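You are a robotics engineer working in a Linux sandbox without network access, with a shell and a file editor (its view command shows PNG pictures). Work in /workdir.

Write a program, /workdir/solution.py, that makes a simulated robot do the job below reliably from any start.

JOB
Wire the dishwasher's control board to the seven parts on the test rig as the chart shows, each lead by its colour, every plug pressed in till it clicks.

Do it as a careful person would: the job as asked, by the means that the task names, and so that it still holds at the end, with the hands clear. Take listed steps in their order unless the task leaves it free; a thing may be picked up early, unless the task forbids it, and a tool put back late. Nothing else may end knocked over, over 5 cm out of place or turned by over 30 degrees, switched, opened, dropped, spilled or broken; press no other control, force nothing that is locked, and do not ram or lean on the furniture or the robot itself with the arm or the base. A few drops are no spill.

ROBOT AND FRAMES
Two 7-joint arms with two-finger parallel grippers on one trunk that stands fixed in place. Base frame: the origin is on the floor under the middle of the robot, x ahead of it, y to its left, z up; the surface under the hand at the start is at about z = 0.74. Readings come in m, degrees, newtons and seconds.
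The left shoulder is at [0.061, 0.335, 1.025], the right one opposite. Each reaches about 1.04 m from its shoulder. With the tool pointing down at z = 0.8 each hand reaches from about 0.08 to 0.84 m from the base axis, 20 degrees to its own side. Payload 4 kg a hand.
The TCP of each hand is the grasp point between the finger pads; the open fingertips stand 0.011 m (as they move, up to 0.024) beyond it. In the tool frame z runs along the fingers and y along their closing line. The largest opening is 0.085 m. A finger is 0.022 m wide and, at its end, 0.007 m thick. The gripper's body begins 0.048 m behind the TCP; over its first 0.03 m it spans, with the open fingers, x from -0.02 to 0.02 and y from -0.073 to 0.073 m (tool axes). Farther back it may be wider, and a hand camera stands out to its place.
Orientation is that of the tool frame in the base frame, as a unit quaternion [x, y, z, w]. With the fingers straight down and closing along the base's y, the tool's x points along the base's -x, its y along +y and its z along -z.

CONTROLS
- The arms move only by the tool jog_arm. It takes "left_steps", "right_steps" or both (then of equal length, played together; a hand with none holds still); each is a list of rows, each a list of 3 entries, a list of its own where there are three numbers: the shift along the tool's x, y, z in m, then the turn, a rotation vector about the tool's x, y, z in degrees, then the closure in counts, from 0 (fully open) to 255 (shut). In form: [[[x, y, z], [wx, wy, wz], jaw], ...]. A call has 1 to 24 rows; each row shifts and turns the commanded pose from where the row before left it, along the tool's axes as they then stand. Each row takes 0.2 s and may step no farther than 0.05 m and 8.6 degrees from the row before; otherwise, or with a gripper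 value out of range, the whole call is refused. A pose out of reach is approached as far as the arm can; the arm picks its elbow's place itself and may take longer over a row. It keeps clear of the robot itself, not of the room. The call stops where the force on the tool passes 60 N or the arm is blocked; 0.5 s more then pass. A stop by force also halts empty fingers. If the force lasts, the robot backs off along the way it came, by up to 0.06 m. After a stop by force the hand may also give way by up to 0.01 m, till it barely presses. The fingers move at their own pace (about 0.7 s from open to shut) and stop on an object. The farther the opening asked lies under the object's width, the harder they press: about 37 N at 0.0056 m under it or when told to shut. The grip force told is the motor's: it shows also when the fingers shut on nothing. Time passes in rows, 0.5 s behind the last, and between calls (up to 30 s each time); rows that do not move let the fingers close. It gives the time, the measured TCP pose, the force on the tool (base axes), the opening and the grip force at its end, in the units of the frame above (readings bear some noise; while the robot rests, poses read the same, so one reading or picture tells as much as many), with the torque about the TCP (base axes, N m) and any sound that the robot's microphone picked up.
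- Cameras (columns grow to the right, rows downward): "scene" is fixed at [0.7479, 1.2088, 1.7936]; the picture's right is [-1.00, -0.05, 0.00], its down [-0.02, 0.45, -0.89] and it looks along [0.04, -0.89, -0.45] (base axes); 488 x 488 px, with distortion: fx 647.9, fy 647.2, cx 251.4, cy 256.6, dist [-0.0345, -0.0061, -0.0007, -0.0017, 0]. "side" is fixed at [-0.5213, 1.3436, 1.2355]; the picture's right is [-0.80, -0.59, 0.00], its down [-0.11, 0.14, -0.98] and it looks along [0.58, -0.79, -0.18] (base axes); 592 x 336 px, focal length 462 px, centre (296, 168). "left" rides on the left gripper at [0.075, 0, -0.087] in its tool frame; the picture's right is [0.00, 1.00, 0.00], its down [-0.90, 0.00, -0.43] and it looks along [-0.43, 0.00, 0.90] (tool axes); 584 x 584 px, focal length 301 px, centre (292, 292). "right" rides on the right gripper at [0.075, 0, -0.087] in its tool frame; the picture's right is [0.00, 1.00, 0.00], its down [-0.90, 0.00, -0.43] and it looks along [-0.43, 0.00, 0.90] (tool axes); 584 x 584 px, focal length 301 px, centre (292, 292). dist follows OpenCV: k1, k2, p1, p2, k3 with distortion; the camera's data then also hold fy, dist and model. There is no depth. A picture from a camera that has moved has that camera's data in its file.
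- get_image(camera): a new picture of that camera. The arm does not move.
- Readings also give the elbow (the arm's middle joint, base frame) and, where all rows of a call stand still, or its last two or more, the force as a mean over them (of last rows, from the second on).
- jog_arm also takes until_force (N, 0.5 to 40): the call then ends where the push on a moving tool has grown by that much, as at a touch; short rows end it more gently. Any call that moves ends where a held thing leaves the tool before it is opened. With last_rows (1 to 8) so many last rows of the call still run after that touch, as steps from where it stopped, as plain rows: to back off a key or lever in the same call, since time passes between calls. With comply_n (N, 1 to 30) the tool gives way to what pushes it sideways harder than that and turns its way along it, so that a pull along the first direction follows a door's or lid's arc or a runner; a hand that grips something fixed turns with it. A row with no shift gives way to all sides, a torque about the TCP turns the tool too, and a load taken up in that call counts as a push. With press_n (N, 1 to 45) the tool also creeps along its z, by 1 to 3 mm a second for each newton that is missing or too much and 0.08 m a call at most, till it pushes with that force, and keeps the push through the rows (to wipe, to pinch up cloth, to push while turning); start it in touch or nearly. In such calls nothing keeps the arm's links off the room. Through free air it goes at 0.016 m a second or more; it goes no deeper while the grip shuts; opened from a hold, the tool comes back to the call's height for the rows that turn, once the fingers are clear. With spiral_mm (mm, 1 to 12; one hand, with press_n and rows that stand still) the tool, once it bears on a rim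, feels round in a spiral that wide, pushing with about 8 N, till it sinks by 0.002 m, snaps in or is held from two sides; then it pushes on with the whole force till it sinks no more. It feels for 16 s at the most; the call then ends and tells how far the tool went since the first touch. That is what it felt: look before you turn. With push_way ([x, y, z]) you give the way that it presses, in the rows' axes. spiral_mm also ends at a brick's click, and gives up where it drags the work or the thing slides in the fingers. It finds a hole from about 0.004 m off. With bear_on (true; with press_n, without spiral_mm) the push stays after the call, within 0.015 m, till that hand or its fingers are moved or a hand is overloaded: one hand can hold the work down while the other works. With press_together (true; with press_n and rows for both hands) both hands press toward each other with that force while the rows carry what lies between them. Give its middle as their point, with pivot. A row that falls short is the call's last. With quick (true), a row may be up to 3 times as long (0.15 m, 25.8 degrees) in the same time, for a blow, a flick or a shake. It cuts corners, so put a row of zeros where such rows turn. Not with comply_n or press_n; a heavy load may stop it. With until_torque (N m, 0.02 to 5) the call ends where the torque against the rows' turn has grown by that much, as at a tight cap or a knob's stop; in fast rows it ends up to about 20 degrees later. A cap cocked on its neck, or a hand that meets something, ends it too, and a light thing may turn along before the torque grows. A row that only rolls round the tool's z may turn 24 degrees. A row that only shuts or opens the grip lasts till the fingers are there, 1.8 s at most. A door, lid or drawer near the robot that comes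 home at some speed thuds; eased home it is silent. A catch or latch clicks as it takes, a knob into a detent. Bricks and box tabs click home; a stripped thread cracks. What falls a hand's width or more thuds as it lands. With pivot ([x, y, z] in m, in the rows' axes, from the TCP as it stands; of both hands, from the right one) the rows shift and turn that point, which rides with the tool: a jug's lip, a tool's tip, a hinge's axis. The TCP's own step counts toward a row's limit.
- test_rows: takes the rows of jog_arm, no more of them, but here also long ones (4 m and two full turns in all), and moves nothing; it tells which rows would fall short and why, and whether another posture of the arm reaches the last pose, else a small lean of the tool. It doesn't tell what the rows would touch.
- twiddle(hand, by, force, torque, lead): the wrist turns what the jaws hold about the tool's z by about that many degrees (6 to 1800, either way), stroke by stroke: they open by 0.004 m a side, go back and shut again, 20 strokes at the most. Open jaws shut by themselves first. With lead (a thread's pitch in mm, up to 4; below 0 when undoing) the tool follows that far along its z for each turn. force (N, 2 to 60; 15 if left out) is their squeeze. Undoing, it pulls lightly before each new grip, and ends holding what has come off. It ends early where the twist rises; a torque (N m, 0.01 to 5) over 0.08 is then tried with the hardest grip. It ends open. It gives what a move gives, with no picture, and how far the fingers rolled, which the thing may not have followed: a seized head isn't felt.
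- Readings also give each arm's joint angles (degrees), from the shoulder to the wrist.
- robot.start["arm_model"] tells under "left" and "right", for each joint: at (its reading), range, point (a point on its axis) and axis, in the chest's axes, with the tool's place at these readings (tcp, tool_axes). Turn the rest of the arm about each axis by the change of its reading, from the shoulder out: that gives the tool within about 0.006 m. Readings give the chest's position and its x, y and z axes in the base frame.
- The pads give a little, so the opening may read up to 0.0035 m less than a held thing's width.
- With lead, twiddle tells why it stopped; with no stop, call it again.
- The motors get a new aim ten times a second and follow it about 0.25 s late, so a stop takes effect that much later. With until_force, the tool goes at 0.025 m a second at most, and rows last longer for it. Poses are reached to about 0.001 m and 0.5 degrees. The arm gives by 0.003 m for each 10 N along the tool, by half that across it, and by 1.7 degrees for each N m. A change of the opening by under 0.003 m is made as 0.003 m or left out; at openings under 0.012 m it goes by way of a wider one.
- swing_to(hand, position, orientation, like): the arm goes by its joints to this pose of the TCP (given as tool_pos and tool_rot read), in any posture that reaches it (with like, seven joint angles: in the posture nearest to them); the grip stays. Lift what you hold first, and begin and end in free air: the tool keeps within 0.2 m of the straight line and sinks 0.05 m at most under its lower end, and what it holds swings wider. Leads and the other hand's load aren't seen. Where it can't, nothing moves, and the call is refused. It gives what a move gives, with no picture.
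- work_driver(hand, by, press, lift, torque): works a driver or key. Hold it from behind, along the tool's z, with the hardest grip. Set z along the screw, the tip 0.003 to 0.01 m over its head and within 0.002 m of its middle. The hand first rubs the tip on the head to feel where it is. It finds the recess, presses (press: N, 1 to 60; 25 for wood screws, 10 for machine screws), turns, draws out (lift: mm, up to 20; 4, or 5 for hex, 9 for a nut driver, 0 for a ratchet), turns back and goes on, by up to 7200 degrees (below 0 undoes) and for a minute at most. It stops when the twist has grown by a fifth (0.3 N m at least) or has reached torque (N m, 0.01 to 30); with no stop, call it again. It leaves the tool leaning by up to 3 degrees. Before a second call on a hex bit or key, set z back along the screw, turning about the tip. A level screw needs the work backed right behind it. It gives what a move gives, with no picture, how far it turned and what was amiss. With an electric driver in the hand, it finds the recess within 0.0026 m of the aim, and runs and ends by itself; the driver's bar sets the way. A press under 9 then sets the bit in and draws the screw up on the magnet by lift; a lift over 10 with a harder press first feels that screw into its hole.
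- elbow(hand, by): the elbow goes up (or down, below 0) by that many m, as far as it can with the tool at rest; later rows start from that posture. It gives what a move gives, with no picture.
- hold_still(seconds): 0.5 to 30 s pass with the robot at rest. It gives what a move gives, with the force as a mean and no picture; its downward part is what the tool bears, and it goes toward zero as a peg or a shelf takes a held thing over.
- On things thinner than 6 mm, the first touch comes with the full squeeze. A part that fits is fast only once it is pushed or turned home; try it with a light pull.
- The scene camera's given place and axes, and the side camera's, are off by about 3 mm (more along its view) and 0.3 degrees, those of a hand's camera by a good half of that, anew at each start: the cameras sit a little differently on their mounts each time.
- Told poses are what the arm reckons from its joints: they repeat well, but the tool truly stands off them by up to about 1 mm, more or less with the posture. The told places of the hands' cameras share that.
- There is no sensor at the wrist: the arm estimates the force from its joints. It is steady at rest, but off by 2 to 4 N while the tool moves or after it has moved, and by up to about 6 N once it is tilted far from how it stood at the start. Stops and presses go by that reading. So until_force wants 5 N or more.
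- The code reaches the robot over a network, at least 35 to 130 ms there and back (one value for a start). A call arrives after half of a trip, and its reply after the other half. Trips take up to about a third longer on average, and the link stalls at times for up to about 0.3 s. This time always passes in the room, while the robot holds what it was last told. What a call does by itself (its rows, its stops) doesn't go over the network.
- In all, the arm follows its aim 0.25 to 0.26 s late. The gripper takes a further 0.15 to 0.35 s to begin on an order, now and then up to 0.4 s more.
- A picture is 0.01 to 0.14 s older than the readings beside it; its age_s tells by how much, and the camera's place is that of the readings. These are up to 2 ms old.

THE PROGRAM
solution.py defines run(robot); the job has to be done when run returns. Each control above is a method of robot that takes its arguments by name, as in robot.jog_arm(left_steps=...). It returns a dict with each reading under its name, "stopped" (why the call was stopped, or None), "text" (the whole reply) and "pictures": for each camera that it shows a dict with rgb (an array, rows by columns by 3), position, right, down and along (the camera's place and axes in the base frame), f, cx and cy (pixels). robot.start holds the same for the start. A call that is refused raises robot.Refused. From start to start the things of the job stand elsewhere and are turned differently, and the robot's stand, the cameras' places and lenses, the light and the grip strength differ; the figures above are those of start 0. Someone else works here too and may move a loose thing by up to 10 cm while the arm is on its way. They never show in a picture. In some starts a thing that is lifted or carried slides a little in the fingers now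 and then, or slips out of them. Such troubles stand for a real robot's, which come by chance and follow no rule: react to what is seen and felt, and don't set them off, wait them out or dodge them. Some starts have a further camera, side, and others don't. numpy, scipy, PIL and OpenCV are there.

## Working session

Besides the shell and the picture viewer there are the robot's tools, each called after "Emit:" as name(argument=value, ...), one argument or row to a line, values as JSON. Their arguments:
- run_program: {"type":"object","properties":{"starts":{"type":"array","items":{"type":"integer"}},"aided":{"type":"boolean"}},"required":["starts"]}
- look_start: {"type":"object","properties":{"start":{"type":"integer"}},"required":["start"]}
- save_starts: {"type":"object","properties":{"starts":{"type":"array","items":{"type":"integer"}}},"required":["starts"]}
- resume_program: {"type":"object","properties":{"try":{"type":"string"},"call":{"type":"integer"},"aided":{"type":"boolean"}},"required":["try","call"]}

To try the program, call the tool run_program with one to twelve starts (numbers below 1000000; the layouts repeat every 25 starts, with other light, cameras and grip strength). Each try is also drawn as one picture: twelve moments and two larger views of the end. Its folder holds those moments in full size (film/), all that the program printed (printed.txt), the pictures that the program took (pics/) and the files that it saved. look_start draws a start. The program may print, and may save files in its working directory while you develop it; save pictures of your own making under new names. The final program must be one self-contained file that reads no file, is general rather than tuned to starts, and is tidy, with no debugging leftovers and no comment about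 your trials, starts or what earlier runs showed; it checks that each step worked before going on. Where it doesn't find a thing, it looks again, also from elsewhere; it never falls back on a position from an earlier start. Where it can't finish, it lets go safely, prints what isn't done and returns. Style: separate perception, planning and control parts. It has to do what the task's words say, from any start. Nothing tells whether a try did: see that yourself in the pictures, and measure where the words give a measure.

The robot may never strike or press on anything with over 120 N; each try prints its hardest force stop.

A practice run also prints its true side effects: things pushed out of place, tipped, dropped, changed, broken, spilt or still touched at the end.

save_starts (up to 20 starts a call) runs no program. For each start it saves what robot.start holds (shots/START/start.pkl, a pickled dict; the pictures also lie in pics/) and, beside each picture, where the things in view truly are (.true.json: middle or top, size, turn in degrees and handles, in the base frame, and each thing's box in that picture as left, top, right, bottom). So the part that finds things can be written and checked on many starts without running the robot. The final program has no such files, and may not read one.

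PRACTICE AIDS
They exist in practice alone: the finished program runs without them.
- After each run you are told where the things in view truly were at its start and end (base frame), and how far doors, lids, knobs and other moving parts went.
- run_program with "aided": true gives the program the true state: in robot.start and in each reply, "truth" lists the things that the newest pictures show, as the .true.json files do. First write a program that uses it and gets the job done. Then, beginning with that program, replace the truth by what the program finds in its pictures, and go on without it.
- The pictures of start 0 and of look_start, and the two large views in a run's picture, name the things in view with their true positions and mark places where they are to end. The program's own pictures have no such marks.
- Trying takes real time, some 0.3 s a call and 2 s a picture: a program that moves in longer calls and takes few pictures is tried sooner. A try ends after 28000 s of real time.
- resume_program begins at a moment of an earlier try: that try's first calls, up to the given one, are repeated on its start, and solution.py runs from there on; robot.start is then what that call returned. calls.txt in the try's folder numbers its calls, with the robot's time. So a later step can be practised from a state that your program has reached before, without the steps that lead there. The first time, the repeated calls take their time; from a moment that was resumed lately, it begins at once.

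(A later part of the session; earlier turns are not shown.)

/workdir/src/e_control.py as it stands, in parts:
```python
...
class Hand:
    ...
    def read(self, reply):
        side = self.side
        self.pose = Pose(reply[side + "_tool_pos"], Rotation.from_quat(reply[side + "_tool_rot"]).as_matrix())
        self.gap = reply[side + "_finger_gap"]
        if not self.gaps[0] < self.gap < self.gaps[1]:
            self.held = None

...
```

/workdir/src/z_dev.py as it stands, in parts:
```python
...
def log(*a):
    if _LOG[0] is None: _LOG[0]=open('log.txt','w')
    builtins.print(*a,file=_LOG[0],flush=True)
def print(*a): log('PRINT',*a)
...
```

Emit:
run_program(
  starts=[33,31],
)

```text
start 33: the program ran to its end; ended at 435 s after 310 calls; force stops 0; side effects: tr purple lead is still touched; picture: runs/017_start33/film.png
truly, at the start (base frame, m): yellow harness lead middle [0.592, 0.015, 0.747]; yellow harness plug middle [0.579, -0.082, 0.75], turned -95.0 degrees; yellow harness plug middle [0.617, -0.08, 0.75], turned -85.0 degrees; blue harness lead middle [0.635, -0.754, 0.747]; blue harness plug middle [0.616, -0.658, 0.75], turned -90.0 degrees; blue harness plug middle [0.654, -0.658, 0.75], turned -92.0 degrees; green harness lead middle [0.664, 0.019, 0.747]; green harness plug middle [0.651, -0.078, 0.75], turned -89.0 degrees; green harness plug middle [0.689, -0.076, 0.75], turned -92.0 degrees; red harness lead middle [0.707, -0.753, 0.747]; red harness plug middle [0.688, -0.658, 0.75], turned -88.0 degrees; red harness plug middle [0.726, -0.658, 0.75], turned -87.0 degrees; purple harness lead middle [0.736, 0.023, 0.747]; purple harness plug middle [0.723, -0.074, 0.75], turned -95.0 degrees; purple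 harness plug middle [0.761, -0.071, 0.75], turned -85.0 degrees; black harness lead middle [0.779, -0.754, 0.747]
truly, at the end (base frame, m): yellow harness lead middle [0.592, 0.015, 0.747]; yellow harness plug middle [0.579, -0.082, 0.75], turned -112.0 degrees; yellow harness plug middle [0.617, -0.08, 0.75], turned -68.0 degrees; blue harness lead middle [0.635, -0.754, 0.747]; blue harness plug middle [0.616, -0.658, 0.75], turned -90.0 degrees; blue harness plug middle [0.654, -0.658, 0.75], turned -92.0 degrees; green harness lead middle [0.664, 0.019, 0.747]; green harness plug middle [0.651, -0.078, 0.75], turned -81.0 degrees; green harness plug middle [0.689, -0.076, 0.75], turned -108.0 degrees; red harness lead middle [0.707, -0.753, 0.747]; red harness plug middle [0.688, -0.658, 0.75], turned -88.0 degrees; red harness plug middle [0.726, -0.658, 0.75], turned -87.0 degrees; purple harness lead middle [0.501, -0.345, 0.943]; purple harness plug middle [0.544, -0.38, 0.884], turned -55.0 degrees; purple harness plug middle [0.499, -0.34, 0.842], turned 47.0 degrees; black harness lead middle [0.779, -0.754, 0.747]

start 31: the program ran to its end; ended at 185 s after 133 calls; force stops 0; side effects: tr purple lead is still touched; picture: runs/017_start31/film.png
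truly, at the start (base frame, m): yellow harness lead middle [0.597, -0.017, 0.747]; yellow harness plug middle [0.578, -0.113, 0.75], turned -98.0 degrees; yellow harness plug middle [0.616, -0.113, 0.75], turned -88.0 degrees; blue harness lead middle [0.635, -0.754, 0.747]; blue harness plug middle [0.616, -0.658, 0.75], turned -90.0 degrees; blue harness plug middle [0.654, -0.658, 0.75], turned -92.0 degrees; green harness lead middle [0.669, -0.017, 0.747]; green harness plug middle [0.65, -0.113, 0.75], turned -93.0 degrees; green harness plug middle [0.688, -0.112, 0.75], turned -96.0 degrees; red harness lead middle [0.707, -0.753, 0.747]; red harness plug middle [0.688, -0.658, 0.75], turned -88.0 degrees; red harness plug middle [0.726, -0.658, 0.75], turned -87.0 degrees; purple harness lead middle [0.741, -0.016, 0.747]; purple harness plug middle [0.722, -0.112, 0.75], turned -98.0 degrees; purple harness plug middle [0.76, -0.112, 0.75], turned -88.0 degrees; black harness lead middle [0.779, -0.754, 0.747]
truly, at the end (base frame, m): yellow harness lead middle [0.597, -0.017, 0.747]; yellow harness plug middle [0.578, -0.113, 0.75], turned -98.0 degrees; yellow harness plug middle [0.616, -0.113, 0.75], turned -86.0 degrees; blue harness lead middle [0.635, -0.754, 0.747]; blue harness plug middle [0.616, -0.658, 0.75], turned -90.0 degrees; blue harness plug middle [0.654, -0.658, 0.75], turned -92.0 degrees; green harness lead middle [0.669, -0.017, 0.747]; green harness plug middle [0.65, -0.113, 0.75], turned -92.0 degrees; green harness plug middle [0.688, -0.112, 0.75], turned -93.0 degrees; red harness lead middle [0.707, -0.753, 0.747]; red harness plug middle [0.688, -0.658, 0.75], turned -88.0 degrees; red harness plug middle [0.726, -0.658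, 0.75], turned -87.0 degrees; purple harness lead middle [0.51, -0.351, 0.944]; purple harness plug middle [0.546, -0.381, 0.863], turned -39.0 degrees; purple harness plug middle [0.491, -0.332, 0.858], turned 42.0 degrees; black harness lead middle [0.779, -0.754, 0.747]
```

```bash
cd /workdir; for s in 33 31; do grep -E "TRIAL|PRINT" runs/017_start$s/log.txt | cut -c1-150; done; grep -B12 -m1 "TROUBLE\|PRINT" runs/017_start31/log.txt | sed -E 's/ +/ /g; s/\[ /[/g; s/q \[[^]]*\]//' | cut -c1-200
```

```text
TRIAL A (0, 0) h5.4 d0.6,-0.7 a1.0 f-4,0,10 | h-0.5 d0.7,-0.9 a2.3 f-11,1,35*
TRIAL B (0, 0) h6.9 d0.1,-0.6 a0.3 f-5,0,11 | h-0.6 d0.6,-0.7 a1.9 f-6,0,31*
TRIAL C (0, 0) h4.8 d0.2,-0.6 a0.3 f-2,0,10 | h-1.4 d0.4,-1.1 a2.1 f-2,0,4*
TRIAL A (1.3, 0) h8.2 d1.1,-0.8 a0.4 f-4,0,12 | h7.7 d1.8,-1.0 a1.8 f-11,2,36 NO
TRIAL B (1.3, 0) h6.2 d0.6,-0.7 a0.5 f-4,0,12 | h-0.6 d0.7,-0.9 a2.1 f-6,1,33*
TRIAL C (1.3, 0) h8.9 d1.7,0.1 a0.7 f-5,1,12 | h0.1 d0.8,-0.8 a2.2 f-3,0,3*
TRIAL A (-1.3, 0) h6.0 d-0.2,-0.8 a0.6 f-3,0,11 | h-0.9 d0.5,-0.9 a2.1 f-6,1,34*
TRIAL B (-1.3, 0) h6.3 d0.2,-0.7 a0.4 f-3,0,11 | h-0.4 d0.8,-1.1 a1.6 f-4,1,32*
TRIAL C (-1.3, 0) h4.9 d-0.3,-0.8 a0.6 f-4,0,10 | h-0.8 d0.6,-0.9 a2.4 f-3,0,3*
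TRIAL A (0, 1.3) h4.6 d0.4,-0.6 a0.6 f-4,0,10 | h-1.2 d1.2,-1.1 a2.4 f-9,0,35*
TRIAL B (0, 1.3) h6.7 d1.2,-0.4 a0.6 f-2,0,11 | h-0.3 d1.3,-0.8 a2.1 f-5,1,32*
TRIAL C (0, 1.3) h8.9 d0.7,1.7 a0.3 f-4,0,12 | h8.3 d1.8,1.3 a2.1 f-1,0,4 NO
TRIAL A (-1, -1) h7.3 d-0.1,-0.5 a0.5 f-2,0,11 | h0.2 d-0.1,-1.4 a1.8 f-9,0,35*
TRIAL B (-1, -1) h6.6 d-0.0,-1.1 a0.5 f-1,0,11 | h-0.7 d0.5,-1.4 a1.8 f-4,1,32*
TRIAL C (-1, -1) h4.9 d-0.4,-1.2 a0.6 f-4,0,10 | h-0.9 d0.4,-1.1 a2.4 f-1,0,4*
TRIAL A (2.2, 0) h9.2 d1.9,-0.2 a0.2 f-6,0,12 | h8.5 d3.0,-0.2 a1.6 f-11,2,36 NO
TRIAL B (2.2, 0) h8.7 d1.9,0.1 a0.8 f-5,0,12 | h-0.8 d0.2,-1.0 a2.2 f-5,-1,26*
TRIAL C (2.2, 0) h8.8 d2.6,0.5 a0.8 f-5,0,12 | h8.8 d3.9,0.4 a2.9 f0,0,2 NO
TRIAL A (-2.2, 0) h6.2 d-0.9,-0.6 a0.6 f-1,0,10 | h-0.7 d0.2,-1.1 a2.2 f-7,1,35*
TRIAL B (-2.2, 0) h6.0 d-0.7,-1.0 a0.9 f-1,0,11 | h0.2 d0.0,-1.2 a2.3 f-5,0,32*
TRIAL C (-2.2, 0) h8.3 d-2.0,-0.2 a0.5 f-5,0,13 | h2.2 d7.3,-1.4 a2.7 f0,0,0 NO
PRINT purple lead: the right hand missed the plug
PRINT Not done: the purple lead is not plugged into dispenser and J7.
TRIAL A (0, 0) h4.6 d0.7,-0.4 a0.5 f-5,1,10 | h-0.2 d0.8,-0.7 a1.6 f-11,1,36*
TRIAL B (0, 0) h5.2 d1.1,-0.3 a0.9 f-5,0,11 | h0.7 d1.2,-0.7 a2.4 f-2,0,33*
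TRIAL C (0, 0) h4.2 d0.1,-0.1 a0.6 f-5,0,11 | h-0.1 d-0.0,-0.5 a1.4 f-3,0,2*
TRIAL A (1.3, 0) h8.5 d1.8,0.9 a0.6 f-4,0,12 | h7.9 d3.0,0.6 a2.2 f-11,1,37 NO
TRIAL B (1.3, 0) h0.0 d2.5,-0.6 a0.8 f-1,-1,11 | h-2.7 d2.5,-0.7 a2.0 f-3,0,33 NO
PRINT purple lead: the right hand has lost the plug
PRINT Not done: the purple lead is not plugged into dispenser and J7.
 mv r 165 [670.3 -454. 803.5]  f [-0. -2. -1.] gap 0.03 t 155.2 c 112 
 mv r 255 [670.6 -454.9 803.7]  f [-0. -3. -0.] gap 0.0168 t 156.6 c 113 
 mv r 255 [670.8 -453.7 829.1]  f [0. -2. -3.] gap 0.0168 t 158.1 c 114 heard: pop
 mv r 255 [671.7 -454.6 828.1]  f [-1. -0. -2.] gap 0.0168 t 159.1 c 115 
 mv r 255 [672. -454.4 817. ]  f [-0. -2. -2.] gap 0.0168 t 160.4 c 116 
 mv r 255 {'press_n': 12} [672.8 -454.8 803.5]  f [-2. -2. 12.] gap 0.0132 t 162.2 c 117 
 mv r 255 {'press_n': 35} [672.1 -455. 800.4]  f [-3. -0. 33.] gap 0.0129 t 164.0 c 118 
 mv r 255 {'press_n': 2} [668.5 -453.4 799.2]  f [3. -1. 2.] gap 0.0129 t 165.8 c 119 
TRIAL B (1.3, 0) h0.0 d2.5,-0.6 a0.8 f-1,-1,11 | h-2.7 d2.5,-0.7 a2.0 f-3,0,33 NO
 mv r 255 [668.8 -453.8 826.2]  f [1. 0. -1.] gap 0.0129 t 166.6 c 120 
 mv r 255 [670.1 -454.5 816.9]  f [1. -1. -1.] gap 0.0129 t 167.3 c 121 
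 mv r 255 {'press_n': 10} [669.9 -454.2 799.6]  f [-4. 1. 9.] gap 0.0129 t 169.2 c 122 
PRINT purple lead: the right hand has lost the plug
```

```bash
cd /workdir && f(){ grep -B$3 -m1 "c $2 " runs/016_start$1/log.txt | sed -E 's/ +/ /g; s/\[ /[/g; s/ t [0-9.]+//; s/f \[[^]]*\]//;s/stops so far: [0-9]*//' | cut -c1-${4:-170}; echo; }; f 29 46 11 | grep -v "mv"; f 35 46 11 | grep -v "mv"; python3 - <<'E'
import re,numpy as np
num=lambda s:np.array([float(x) for x in re.findall(r'-?\d+\.?\d*',s)])
for s in (27,29,31,33,35):
    L=open(f'/workdir/runs/016_start{s}/log.txt').read().split('== ')
    out=[]
    for b in L:
        m=re.findall(r'fit \[\d+, \d+, \d+\] ([\d.]+).*rv \[([^\]]*)\]( vs truth \[([^\]]*)\])?',b)
        if m: out.append('%s %s rv%s e%s'%(b.split()[1][:3],m[0][0],num(m[0][1]).astype(int),num(m[0][3]) if m[0][3] and abs(num(m[0][3])).max()<20 else ''))
    print(s,re.sub(r' +',' ',' | '.join(out)))
E
```

```text
 pic 8 l inhand r [1.1 0.8 0.3] 
 pic 9 l inhand r [1.1 0.8 0.3] 
 fit [8, 9] 0.79 [661.5 -134.9 878.8] d [-0. 0. 0.1] [-0. -0. 0.] rv [-0. 2. 5.] vs truth [-0.3 5.2 1. ] tilt 5 yaw -3.0
 pic 10 l inhand r [1.2 0.7 1.2] 
 fit [8, 9, 10] 0.75 [661.5 -134.7 879.1] d [0. -0.1 -0.3] [-0. 1. -1.] rv [-0. 1. 6.] vs truth [-0.4 5.3 1.3] tilt 5 yaw -3.0

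 pic 8 l inhand r [-0.9 0.2 0.1] 
 pic 9 l inhand r [-0.9 0.1 -0.8] 
 fit [8, 9] 0.90 [659.4 -127.4 879.5] d [0. -0. 0.] [0. -0. -0.] rv [-2. 2. 5.] vs truth [0.6 2.9 1.7] tilt 5 yaw -3.0
 pic 10 l inhand r [-0.8 0.4 -0.9] 
 fit [8, 9, 10] 0.72 [659. -126.9 879.7] d [-0.3 -0.5 -0.2] [-1. 1. -1.] rv [-3. 1. 6.] vs truth [1.1 3.5 1.9] tilt 5 yaw -3.0

27 pur 0.82 rv[-1 2 -2] e[-1. 2.1 1.3] | ora 0.86 rv[ -4 3 -21] e | gre 0.84 rv[-2 2 5] e[-0.3 -0.3 -0.6] | yel 0.61 rv[-2 0 7] e[-0.9 1. 0.2] | blu 0.87 rv[ 1 2 12] e[-1. 0.4 0.8] | red 0.94 rv[ 4 0 11] e[-0.3 0.4 -0.6] | bla 0.63 rv[ 7 2 21] e
29 pur 0.75 rv[0 1 6] e[-0.4 5.3 1.3] | ora 0.86 rv[ -2 3 -21] e | gre 0.86 rv[-5 0 5] e[-0. -1.2 -1.1] | yel 0.59 rv[-4 1 -1] e[2.3 3.8 1.5] | blu 0.93 rv[2 2 6] e[-0.3 -1.2 -0.8] | red 0.81 rv[ 6 0 12] e[ 0.5 1. -0.6] | bla 0.67 rv[ 5 3 20] e
31 pur 0.83 rv[-1 3 -5] e[1.9 5.9 0.7] | ora 0.88 rv[ -1 3 -19] e | gre 0.90 rv[-2 1 5] e[0.9 4. 0.4] | yel 0.79 rv[-9 0 6] e[ 2.2 1.1 -0.1] | blu 0.90 rv[ 3 1 12] e[0.2 2.3 0.1] | red 0.77 rv[ 4 0 10] e[2.1 2.7 1.2] | bla 0.97 rv[12 2 22] e
33 pur 0.74 rv[-1 2 -3] e[0.8 1. 0.9] | ora 0.79 rv[ -1 4 -21] e | gre 0.66 rv[-3 0 5] e[ 0.8 -0.7 0.2] | yel 0.79 rv[-2 1 7] e[0.2 3.6 1.5] | blu 0.92 rv[ 2 1 11] e[-0.8 -1.6 -0.1] | red 0.70 rv[ 3 -1 11] e[1.1 0.6 1.7] | bla 0.91 rv[ 5 2 21] e
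35 pur 0.72 rv[-3 1 6] e[1.1 3.5 1.9] | ora 0.76 rv[ -2 3 -14] e | gre 0.78 rv[-3 1 6] e[ 1.7 -0.8 -0.6] | yel 0.83 rv[-7 -1 8] e[0.2 4.1 0.9] | blu 0.93 rv[-2 0 10] e[ 0.7 -0.8 0.3] | red 0.91 rv[5 1 8] e[ 0.5 -0.1 -0.6] | bla 0.78 rv[12 2 22] e
```

```bash
cd /workdir; ls; wc -l src/*; cat build.sh; cat src/a_base.py src/b_model.py
```

```text
build.sh
e1.py
e2.py
e3.py
e4.py
e5.py
e6.py
ed.py
inj.py
inj_now.py
k1.py
k2.py
k3.py
kin0.py
lg.sh
lib0.py
m1.py
mkinj.py
mock.py
off.py
old
pics
runs
shots
sm.py
solution.py
src
start0
t1.py
t2.py
t3.py
t4.py
tools.py
v
x1.py
x2.py
   54 src/a_base.py
   52 src/b_model.py
  348 src/c_percept.py
  149 src/d_plan.py
  119 src/e_control.py
  348 src/f_task.py
   71 src/z_dev.py
 1141 total
#!/bin/bash
# build.sh [final]
cd /workdir
if [ "$1" = final ]; then cat src/[a-f]_*.py > solution.py; else cat src/[a-f]_*.py src/z_dev.py $1 > solution.py; fi
python3 -c "import solution" && wc -l solution.py
from contextlib import suppress

import cv2
import numpy as np
from scipy.spatial.transform import Rotation

# ======================================================================================
# Geometry
# ======================================================================================

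X, Y, Z = np.eye(3)


def turn(vector):
    """Rotation matrix (or matrices) of rotation vectors in degrees."""
    return Rotation.from_rotvec(vector, degrees=True).as_matrix()


def rotvec(matrix):
    return Rotation.from_matrix(matrix).as_rotvec(degrees=True)


def unit(v):
    return v / np.linalg.norm(v, axis=-1, keepdims=True)


class Pose:
    """A frame: origin p and axes R (as columns)."""

    def __init__(self, p=(0, 0, 0), R=np.eye(3)):
        self.p, self.R = np.array(p, float), np.array(R, float)

    def __matmul__(self, other):
        return Pose(self.p + self.R @ other.p, self.R @ other.R)

    def inv(self):
        return Pose(-self.R.T @ self.p, self.R.T)

    def apply(self, points):
        return np.asarray(points) @ self.R.T + self.p

    def shifted(self, by):
        """The frame moved along the base's axes."""
        return Pose(self.p + by, self.R)

    def along(self, by):
        """The frame moved along its own axes."""
        return Pose(self.apply(by), self.R)

    def distance(self, other):
        return np.linalg.norm(self.p - other.p)

    def angle(self, other):
        return np.linalg.norm(rotvec(self.R.T @ other.R))


# ======================================================================================
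# What is known of the job, the parts and the hands (m, degrees)
# ======================================================================================

# The rig's frame: origin in the mouth of J4, x towards the parts, y towards J1.
SOCKETS = {f"J{i}": (0.0, (4 - i) * 0.046, 0.0) for i in range(1, 8)}
SOCKETS.update({
    "door latch": (0.100, 0.15, -0.006), "flow meter": (0.100, 0.05, -0.006),
    "dispenser": (0.100, -0.05, -0.006), "water valve": (0.100, -0.15, -0.006),
    "drain pump": (0.175, 0.12, -0.006), "heater": (0.175, 0.0, -0.006), "dry fan": (0.175, -0.12, -0.006),
})
SLOT = np.array([0.0036, 0.0056])       # half sizes of a socket's dark mouth
RIG_HEIGHT = 0.780                      # about; measured at every start
TRAY_BELOW_RIG = 0.036

# The wiring chart, in the order of work. The slack of the leads to the front row stands up in
# loops that lean to the right, so those go in from right to left; the long leads follow.
CHART = {
    "purple": ("dispenser", "J7"), "orange": ("water valve", "J6"), "green": ("flow meter", "J5"),
    "yellow": ("door latch", "J2"), "blue": ("drain pump", "J1"), "red": ("heater", "J3"), "black": ("dry fan", "J4"),
}
# Hue, its tolerance, and the least saturation.
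HUES = {"red": (3, 11, 0.45), "orange": (21, 9, 0.55), "yellow": (48, 13, 0.42),
        "green": (124, 28, 0.30), "blue": (226, 20, 0.30), "purple": (281, 25, 0.30)}

# A plug's frame: origin in the middle of the body's front face, x through its thickness,
# y along its width, z out of its nose. Boxes are (middle, half sizes).
BODY = np.array([[0, 0, -0.0114], [0.0057, 0.0083, 0.0114]])
NOSE = np.array([[0, 0, 0.0047], [0.0028, 0.0053, 0.0047]])
UPRIGHT = turn(180 * X)                 # a plug's axes as it goes into a socket

# Edges of one half of the open gripper as its own camera should show them:
# two ends (pixels from the picture's middle, at 301.3 px focal length) and their depths.
OUTLINE = np.array([[-109.0, 50.2, -104.9, 70.6, 0.120, 0.124], [-104.2, 86.8, -134.8, 156.1, 0.122, 0.094],
                    [-150.4, 179.7, -128.8, 231.1, 0.065, 0.055], [-64.1, 199.5, -44.0, 199.5, 0.065, 0.065],
                    [-185.3, 105.0, -156.2, 66.5, 0.098, 0.108], [-106.6, 227.0, -79.2, 213.0, 0.063, 0.066]])
OUTLINE_FOCAL = 301.3
TIP = 0.0245                            # the nearly shut fingertips, beyond the TCP


def gripper_boxes(gap):
    """The gripper at this opening as boxes in its tool frame."""
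    tip = TIP - 0.0135 * (gap / 0.085) ** 2
    boxes = [[[0, 0, -0.064], [0.014, 0.04, 0.016]]]
    for side in (-1, 1):
        boxes += [[[0, side * (gap / 2 + 0.004), tip - 0.019], [0.011, 0.004, 0.019]],
                  [[0, side * (gap / 2 + 0.011), tip - 0.026], [0.007, 0.004, 0.02]],
                  [[0, side * (gap / 2 + 0.012), tip - 0.052], [0.015, 0.012, 0.018]],
                  [[0, side * (gap / 4 + 0.038), tip - 0.072], [0.009, 0.033 - gap / 4, 0.03]]]
    return np.array(boxes)
```

```bash
cd /workdir; cat src/c_percept.py
```

```text
# ======================================================================================
# Perception
# ======================================================================================

def search(score, spread, rounds=9, count=160):
    """Cross-entropy search round zero for the offset that scores best: (offset, score)."""
    rng = np.random.default_rng(0)
    spread = np.array(spread, float)
    elite = np.zeros((1, len(spread)))
    tries = rng.standard_normal((6 * count, len(spread)))
    for _ in range(rounds):
        tries = np.vstack([tries, elite[:3]])
        elite = tries[np.argsort(-score(tries * spread))[:count // 8]]
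        covariance = 1.4 * np.atleast_2d(np.cov(elite.T)) + 1e-7 * np.eye(len(spread))
        tries = rng.multivariate_normal(elite.mean(0), covariance, count)
    best = elite.mean(0) * spread
    return best, float(score(best[None])[0])


def sample(image, uv):
    """The image between its pixels; zero outside it."""
    flat = uv.reshape(len(uv), -1, 2).astype(np.float32)
    return cv2.remap(image, flat, None, cv2.INTER_LINEAR).reshape(uv.shape[:-1] + image.shape[2:])


def ramp(value, low, high):
    return np.clip((value - low) / (high - low), 0, 1)


def camera_offset(pictures):
    """Where a hand camera truly sits, in its told axes, from the outline of the open gripper."""
    brightest = np.max([p["rgb"].max(2) for p in pictures], axis=0)
    grey = cv2.GaussianBlur(np.minimum(brightest, 130).astype(np.float32), (0, 0), 0.7)
    ends = [np.c_[OUTLINE[:, i:i + 2] / OUTLINE_FOCAL, np.ones(len(OUTLINE))] * OUTLINE[:, [4 + i // 2]] for i in (0, 2)]
    points = np.linspace(*ends, 8, axis=1).reshape(-1, 3)
    outward = np.repeat(unit(OUTLINE[:, 2:4] - OUTLINE[:, :2])[:, ::-1] * [1.2, -1.2], 8, axis=0)
    points, outward = np.vstack([points, points * [-1, 1, 1]]), np.vstack([outward, outward * [-1, 1]])
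    middle = np.array([pictures[0]["cx"], pictures[0]["cy"]]) - 0.5

    def score(offsets):
        q = points - offsets[:, None]
        uv = middle + pictures[0]["f"] * q[..., :2] / q[..., 2:]
        return (sample(grey, uv + outward) - sample(grey, uv - outward)).mean(1)

    offset, contrast = search(score, [0.0015, 0.0015, 0.0025], count=240)
    return offset if contrast > 25 else np.zeros(3)


class View:
    """A hand camera's picture, its true place, and how far off the grippers are in it."""

    def __init__(self, picture, offset, grippers):
        axes = np.array([picture["right"], picture["down"], picture["along"]]).T
        self.camera = Pose(picture["position"], axes).along(offset)
        self.f, self.middle = picture["f"], np.array([picture["cx"], picture["cy"]]) - 0.5
        self.rgb = cv2.GaussianBlur(picture["rgb"].astype(np.float32) / 255, (0, 0), 0.6)
        self.hue, self.saturation, self.value = cv2.split(cv2.cvtColor(self.rgb, cv2.COLOR_RGB2HSV))
        self.gripper_depth = self._depth_of(grippers)

    def project(self, points):
        q = (points - self.camera.p) @ self.camera.R
        return self.middle + self.f * q[..., :2] / np.maximum(q[..., 2:], 0.01)

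    def depth(self, point):
        return (point - self.camera.p) @ self.camera.R[:, 2]

    def _depth_of(self, grippers):
        height, width = self.value.shape
        u, v = np.meshgrid(np.arange(0, width, 2) + 0.5, np.arange(0, height, 2) + 0.5)
        rays = np.stack([(u - self.middle[0]) / self.f, (v - self.middle[1]) / self.f, np.ones_like(u)])
        depth = np.full(u.shape, 9, np.float32)
        for pose, gap in grippers:
            eye = pose.inv() @ self.camera
            slowness = (1 / (np.tensordot(eye.R, rays, 1) + 1e-12)).astype(np.float32)
            for middle, half in gripper_boxes(gap):
                a, b = (np.float32(middle + s * half - eye.p)[:, None, None] * slowness for s in (-1, 1))
                enter, leave = np.minimum(a, b).max(0), np.maximum(a, b).min(0)
                depth = np.where((enter < leave) & (enter > 0), np.minimum(depth, enter), depth)
        return cv2.resize(depth, (width, height), interpolation=cv2.INTER_NEAREST)

    def clear(self, depth=5.0, margin=2):
        """1 where no gripper stands nearer than this depth."""
        return cv2.erode(np.float32(self.gripper_depth > depth), np.ones((2 * margin + 1,) * 2))

    def coloured(self, colour, depth):
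        """How much each pixel looks like a lead of this colour at about this depth, 0 to 1."""
        if colour == "black":
            around = cv2.medianBlur(np.uint8(self.value * 255), 2 * int(0.03 * self.f / max(depth, 0.1)) + 1) / np.float32(255)
            dark = np.maximum(ramp(self.value / (around + 0.01), 0.92, 0.62), ramp(self.value, 0.24, 0.14))
            return dark * ramp(self.value, 0.55, 0.4) * ramp(self.saturation * self.value, 0.14, 0.08)
        hue, tolerance, least = HUES[colour]
        off = np.abs((self.hue - hue + 180) % 360 - 180)
        return (ramp(off, 1.3 * tolerance, 0.7 * tolerance) * ramp(self.saturation, least - 0.08, least + 0.1)
                * ramp(self.saturation * self.value, 0.05, 0.13))

    def pale(self):
        """How much each pixel looks like a plug's white nose."""
        return ramp(self.saturation, 0.45, 0.3) * ramp(self.value, 0.15, 0.4)


class Plan:
    """A grid over the table, to look at pictures from straight above (rows along x, columns along y)."""

    def __init__(self, cell, height, low=(0.45, -1.0), high=(1.0, 0.25)):
        self.cell = cell
        x, y = np.meshgrid(*(np.arange(a, b, cell) for a, b in zip(low, high)), indexing="ij")
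        self.points = np.dstack([x, y, np.full_like(x, height)])

    def of(self, view, image):
        return sample(image, view.project(self.points))

    def mean(self, image, offsets, yaw=0.0):
        """For every cell, the image's mean at these offsets from it, turned by yaw."""
        shifts = np.rint(np.array(offsets)[:, :2] @ turn(Z * yaw)[:2, :2].T / self.cell).astype(int)
        return sum(np.roll(image, -shift, (0, 1)) for shift in shifts) / len(shifts)


def grid(xs, ys):
    """All pairs of these millimetre values, in metres."""
    return [(x / 1000, y / 1000) for x in xs for y in ys]


# ---- the rig

OPEN_MOUTH = 0.38                       # the least contrast of a socket with nothing in it


def spot_rig(view, names):
    """The rig's rough pose: where the most dark mouths in bright frames fall on these sockets."""
    plan = Plan(0.0015, RIG_HEIGHT - 0.003)
    grey = plan.of(view, view.value)
    frame = np.min([plan.mean(grey, grid([s * 6], (-4.5, 0, 4.5))) for s in (-1, 1)]
                   + [plan.mean(grey, grid((-3, 0, 3), [s * 9])) for s in (-1, 1)], axis=0)
    mouths = ramp((frame - plan.mean(grey, grid((-1.5, 1.5), (-3, 0, 3)))) / (frame + 0.1), 0.05, 0.4)
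    mouths = cv2.GaussianBlur(cv2.dilate(mouths, np.ones((2, 2))), (0, 0), 0.8)
    best = (-1.0, None)
    for yaw in np.arange(-30, 30.1, 1.0):
        votes = plan.mean(mouths, [SOCKETS[name] for name in names], yaw)
        if votes.max() > best[0]:
            x, y, _ = plan.points[np.unravel_index(votes.argmax(), votes.shape)]
            best = (votes.max(), Pose([x, y, RIG_HEIGHT], turn(Z * yaw)))
    return best[1]


def mouth_contrast(views, middles, axes):
    """How dark the sockets' mouths are against their frames: (tries, sockets), the best of the views' mean."""
    rim = np.array([[s, t] for s in (-1, 1) for t in (-0.6, 0, 0.6)] + [[t, s] for s in (-1, 1) for t in (-0.5, 0.5)])
    across = np.trunc(rim)
    rings = np.array([rim * SLOT + across * gap for gap in (-0.0020, -0.0008, 0.0008, 0.0020)])
    points = middles[:, :, None, None] + np.einsum("nij,rkj->nrki", axes[:, :, :2], rings)[:, None]
    total = weight = 0
    for view, image in views:
        grey, clear = np.moveaxis(sample(image, view.project(points)), -1, 0)
        inner, outer = grey[:, :, :2].mean(2), grey[:, :, 2:].mean(2)
        seen = clear.min(2)
        total = total + (seen * (outer - inner) / (outer + 0.1)).mean(-1)
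        weight = weight + seen.mean(-1)
    return total / np.maximum(weight, 1)


def fit_rig(views, rig, names, spread):
    """The rig's pose refined on these sockets (spread: x, y, z, yaw), and each one's contrast."""
    views = [(view, np.dstack([view.value, view.clear()])) for view in views]
    places = np.array([SOCKETS[name] for name in names])

    def contrast(offsets):
        axes = turn(offsets[:, 3:] * Z) @ rig.R
        middles = rig.p + offsets[:, None, :3] + places @ axes.transpose(0, 2, 1)
        return mouth_contrast(views, middles, axes)

    offset, _ = search(lambda o: contrast(o).sum(1) - 0.1 * ((o / spread) ** 2).sum(1), spread, rounds=8, count=100)
    return Pose(rig.p + offset[:3], turn(offset[3] * Z) @ rig.R), contrast(offset[None])[0]


# ---- plugs

def box_edges(box):
    """A box's twelve edges: points along each, and the outward axes of its two faces."""
    middle, half = box
    points, faces = [], []
    for k in range(3):
        along, a, b = np.roll(np.eye(3), -k, axis=0)
        for s, t in ((-1, -1), (-1, 1), (1, -1), (1, 1)):
            points.append([middle + half * (s * a + t * b + f * along) for f in (-0.75, -0.25, 0.25, 0.75)])
            faces.append([s * a, t * b])
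    return np.array(points), np.array(faces)


class PlugEvidence:
    """Tells how well a plug of one colour, at given poses, matches one view."""

    EDGES = [box_edges(BODY), box_edges(NOSE)]
    CORD = np.array([[0, 0, z] for z in (-0.027, -0.031, -0.035)])

    def __init__(self, view, colour, near):
        self.view, self.spill = view, 0.5 if colour == "black" else 0.85
        clear = view.clear() if colour == "black" else view.clear(view.depth(near) - 0.004, 1)
        self.images = [np.dstack([view.rgb, view.coloured(colour, view.depth(near))]), np.dstack([view.rgb, view.pale()])]
        self.clear = [clear, view.clear(view.depth(near), 0)]

    def outline(self, part, p, R):
        """The mean contrast along the outline of the body (0) or the nose (1)."""
        points, faces = self.EDGES[part]
        eye = np.einsum("nij,ni->nj", R, self.view.camera.p - p)
        facing = np.einsum("efj,nej->nef", faces, eye[:, None] - points[:, 0]) > 0
        edges = np.argsort(facing[..., 0] == facing[..., 1], axis=1, kind="stable")[:, :6]
        on_outline = np.take_along_axis(facing[..., 0] != facing[..., 1], edges, 1)
        uv = self.view.project(p[:, None, None] + points[edges] @ R.transpose(0, 2, 1)[:, None])
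        along = uv[:, :, -1] - uv[:, :, 0]
        length = np.linalg.norm(along, axis=-1) * on_outline
        centre = self.view.project(p + R @ (BODY, NOSE)[part][0])
        outward = unit(along[..., ::-1] * [1, -1] + 1e-9)
        outward = (outward * np.sign((outward * (uv[:, :, 0] - centre[:, None])).sum(-1))[..., None])[:, :, None]
        scale = self.view.f / self.view.depth(p[0])
        total = 0
        for step in (1.0, max(1.8, 0.0016 * scale)):
            inner, outer = (sample(self.images[part], uv + s * step * outward) for s in (-1, 1))
            jump = np.abs(inner[..., :3] - outer[..., :3]).max(-1)
            match = inner[..., 3] * (0.1 + jump / (jump + 0.1))
            if part == 0:
                match = match * (1 - self.spill * outer[..., 3]) - 0.25 * (1 - inner[..., 3])
            total = total + (match * sample(self.clear[part], uv)).mean(-1)
        return (total * length).sum(1) / (2 * length.sum(1) + 1e-9)

    def __call__(self, p, R):
        uv = self.view.project(p[:, None] + self.CORD @ R.transpose(0, 2, 1))
        cord = (sample(self.images[0], uv)[..., 3] * sample(self.clear[0], uv)).mean(1)
        return self.outline(0, p, R) + 0.4 * self.outline(1, p, R) + 0.12 * cord


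def fit_plug(views, colour, guess, shift, twist, stiffness=0.01):
    """The pose near the guess that matches the views best, and the match (about 1 in clear sight).

    shift and twist tell how far it may lie off along and about the guess's own axes."""
    evidence = [PlugEvidence(view, colour, guess.apply(BODY[0])) for view in views]
    spread = np.r_[shift, twist] + 1e-6

    def poses(offsets):
        R = guess.R @ turn(offsets[:, 3:])
        return guess.apply(BODY[0] + offsets[:, :3]) - R @ BODY[0], R

    def match(offsets):
        return np.mean([e(*poses(offsets)) for e in evidence], axis=0)

    offset, _ = search(lambda o: match(o) - stiffness * ((o / spread) ** 2).sum(1), spread, rounds=10)
    p, R = poses(offset[None])
    return Pose(p[0], R[0]), float(match(offset[None])[0])


def lying(place, yaw):
    """The frame of a plug that lies flat, its nose towards yaw."""
    nose = turn(Z * yaw) @ X
    return Pose(place, np.array([-Z, np.cross(nose, -Z), nose]).T)


def spot_plugs(view, colour, height, allowed, count=3):
    """Rough poses of what looks most like lying plugs of this colour, where allowed(points) holds."""
    plan = Plan(0.002, height, low=(0.5, -0.96), high=(0.94, 0.2))
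    clear = view.clear()
    body = plan.of(view, cv2.GaussianBlur(view.coloured(colour, view.camera.p[2] - height) * clear, (0, 0), 0.7))
    bright = plan.of(view, view.value * view.pale())
    least_nose = 0.0 if colour == "black" else 0.3
    responses = []
    yaws = np.arange(0, 360, 10)
    for yaw in yaws:
        def stands_out(image, inner, *around):
            return plan.mean(image, inner, yaw) - np.max([plan.mean(image, a, yaw) for a in around], axis=0)

        block = stands_out(body, grid((-8, 0, 8), (-5, 5)), *(grid((-8, 0, 8), [y]) for y in (-15, 15)))
        cord = stands_out(body, grid((-20, -26, -32), [0]), *(grid((-20, -26, -32), [y]) for y in (-8, 8)))
        nose = stands_out(bright, grid([17], (-2, 2)), *(grid([x], [y]) for x, y in ((17, -12), (17, 12), (29, 0), (4, 0))))
        responses.append(ramp(block, -0.1, 1) * (0.2 + ramp(cord, 0, 1)) * (least_nose + ramp(nose, 0.03, 0.3)))
    best = np.max(responses, axis=0) * allowed(plan.points)
    found = []
    while len(found) < count and best.max() > 0.03:
        cell = np.unravel_index(best.argmax(), best.shape)
        middle = plan.points[cell]
        found.append(lying(middle, yaws[np.argmax([r[cell] for r in responses])]).along(-BODY[0]))
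        best[np.linalg.norm(plan.points - middle, axis=-1) < 0.02] = 0
    return found


def lying_plugs(view, colour, height, allowed):
    """The plugs of this colour that lie at this height where allowed(points) holds."""
    black = colour == "black"
    fits = [fit_plug([view], colour, guess, [0, 0.002, 0.002], [8, 0, 0])
            for guess in spot_plugs(view, colour, height, allowed, 6 if black else 3)]
    least = max([0.72 if black else 0.48] + [0.75 * match for _, match in fits])
    return [plug for plug, match in fits if match >= least]


def spot_in_space(views, colour, middle, reach, count):
    """The places, within this reach of the middle, where all the views show a lump of this colour."""
    points = middle + np.stack(np.meshgrid(*(np.arange(-r, r, 0.004) for r in reach), indexing="ij"), -1)
    votes = 1.0
    for view in views:
        scale = view.f / view.depth(middle)
        seen = view.coloured(colour, view.depth(middle)) * view.clear()
        lumps = cv2.GaussianBlur(seen, (0, 0), 0.0035 * scale) - 0.7 * cv2.GaussianBlur(seen, (0, 0), 0.012 * scale)
        votes = votes * np.maximum(sample(lumps, view.project(points)), 0)
    found = []
    while len(found) < count and votes.max() > 0.15 ** len(views):
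        found.append(points[np.unravel_index(votes.argmax(), votes.shape)])
        votes[np.linalg.norm(points - found[-1], axis=-1) < 0.018] = 0
    return found


def hanging_plug(views, colour, expected):
    """The plug that hangs by its cord somewhere about this place, however it is turned; or None."""
    middle = expected - BODY[0]
    places = [middle] + spot_in_space(views, colour, middle, (0.13, 0.09, 0.08), 6 if colour == "black" else 2)
    fits = [fit_plug(views, colour, Pose(place, turn(yaw * Z) @ UPRIGHT).along(-BODY[0]), [0.003] * 3, [16, 16, 20])
            for place in places for yaw in (0, -60, 60)]
    plug, match = fit_plug(views, colour, max(fits, key=lambda fit: fit[1])[0], [0.0015] * 3, [6, 6, 10])
    return plug if match > 0.5 else None


def shows_plug(view, colour, plug):
    """Whether the view shows this colour where a plug with this frame has its body."""
    uv = view.project(plug.apply([[0, y, z] for y in (-0.004, 0.004) for z in (-0.01, -0.015, -0.02)]))[None]
    return (sample(view.coloured(colour, view.depth(plug.p)), uv) * sample(view.clear(), uv)).mean() > 0.5


def follow_rig(view, rig, seated):
    """The rig's pose now, from its free sockets; seated tells the colours in the others."""
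    free = [name for name in SOCKETS if name not in seated]
    clear = view.clear()

    def in_sight(pose, names):
        return [name for name in names if sample(clear, view.project(pose.apply([[SOCKETS[name]]]))).all()]

    def refined(pose):
        mouths, names = 0, in_sight(pose, free)
        if names:
            fitted, contrast = fit_rig([view], pose, names, [0.003, 0.003, 1e-6, 0.6 if len(names) > 3 else 1e-6])
            if np.median(contrast) > OPEN_MOUTH:
                pose, mouths = fitted, sum(contrast > OPEN_MOUTH)
        plugs = sum(shows_plug(view, colour, pose @ Pose(SOCKETS[name], UPRIGHT)) for name, colour in seated.items())
        return mouths + plugs, pose

    found = [refined(rig)]
    if free and found[0][0] <= len(in_sight(rig, SOCKETS)) / 2:
        rough = spot_rig(view, free)
        agreeing, pose = refined(rough.shifted(Z * (rig.p[2] - rough.p[2])))
        found.append((agreeing - 2, pose))
    return max(found, key=lambda fit: fit[0])[1]
```

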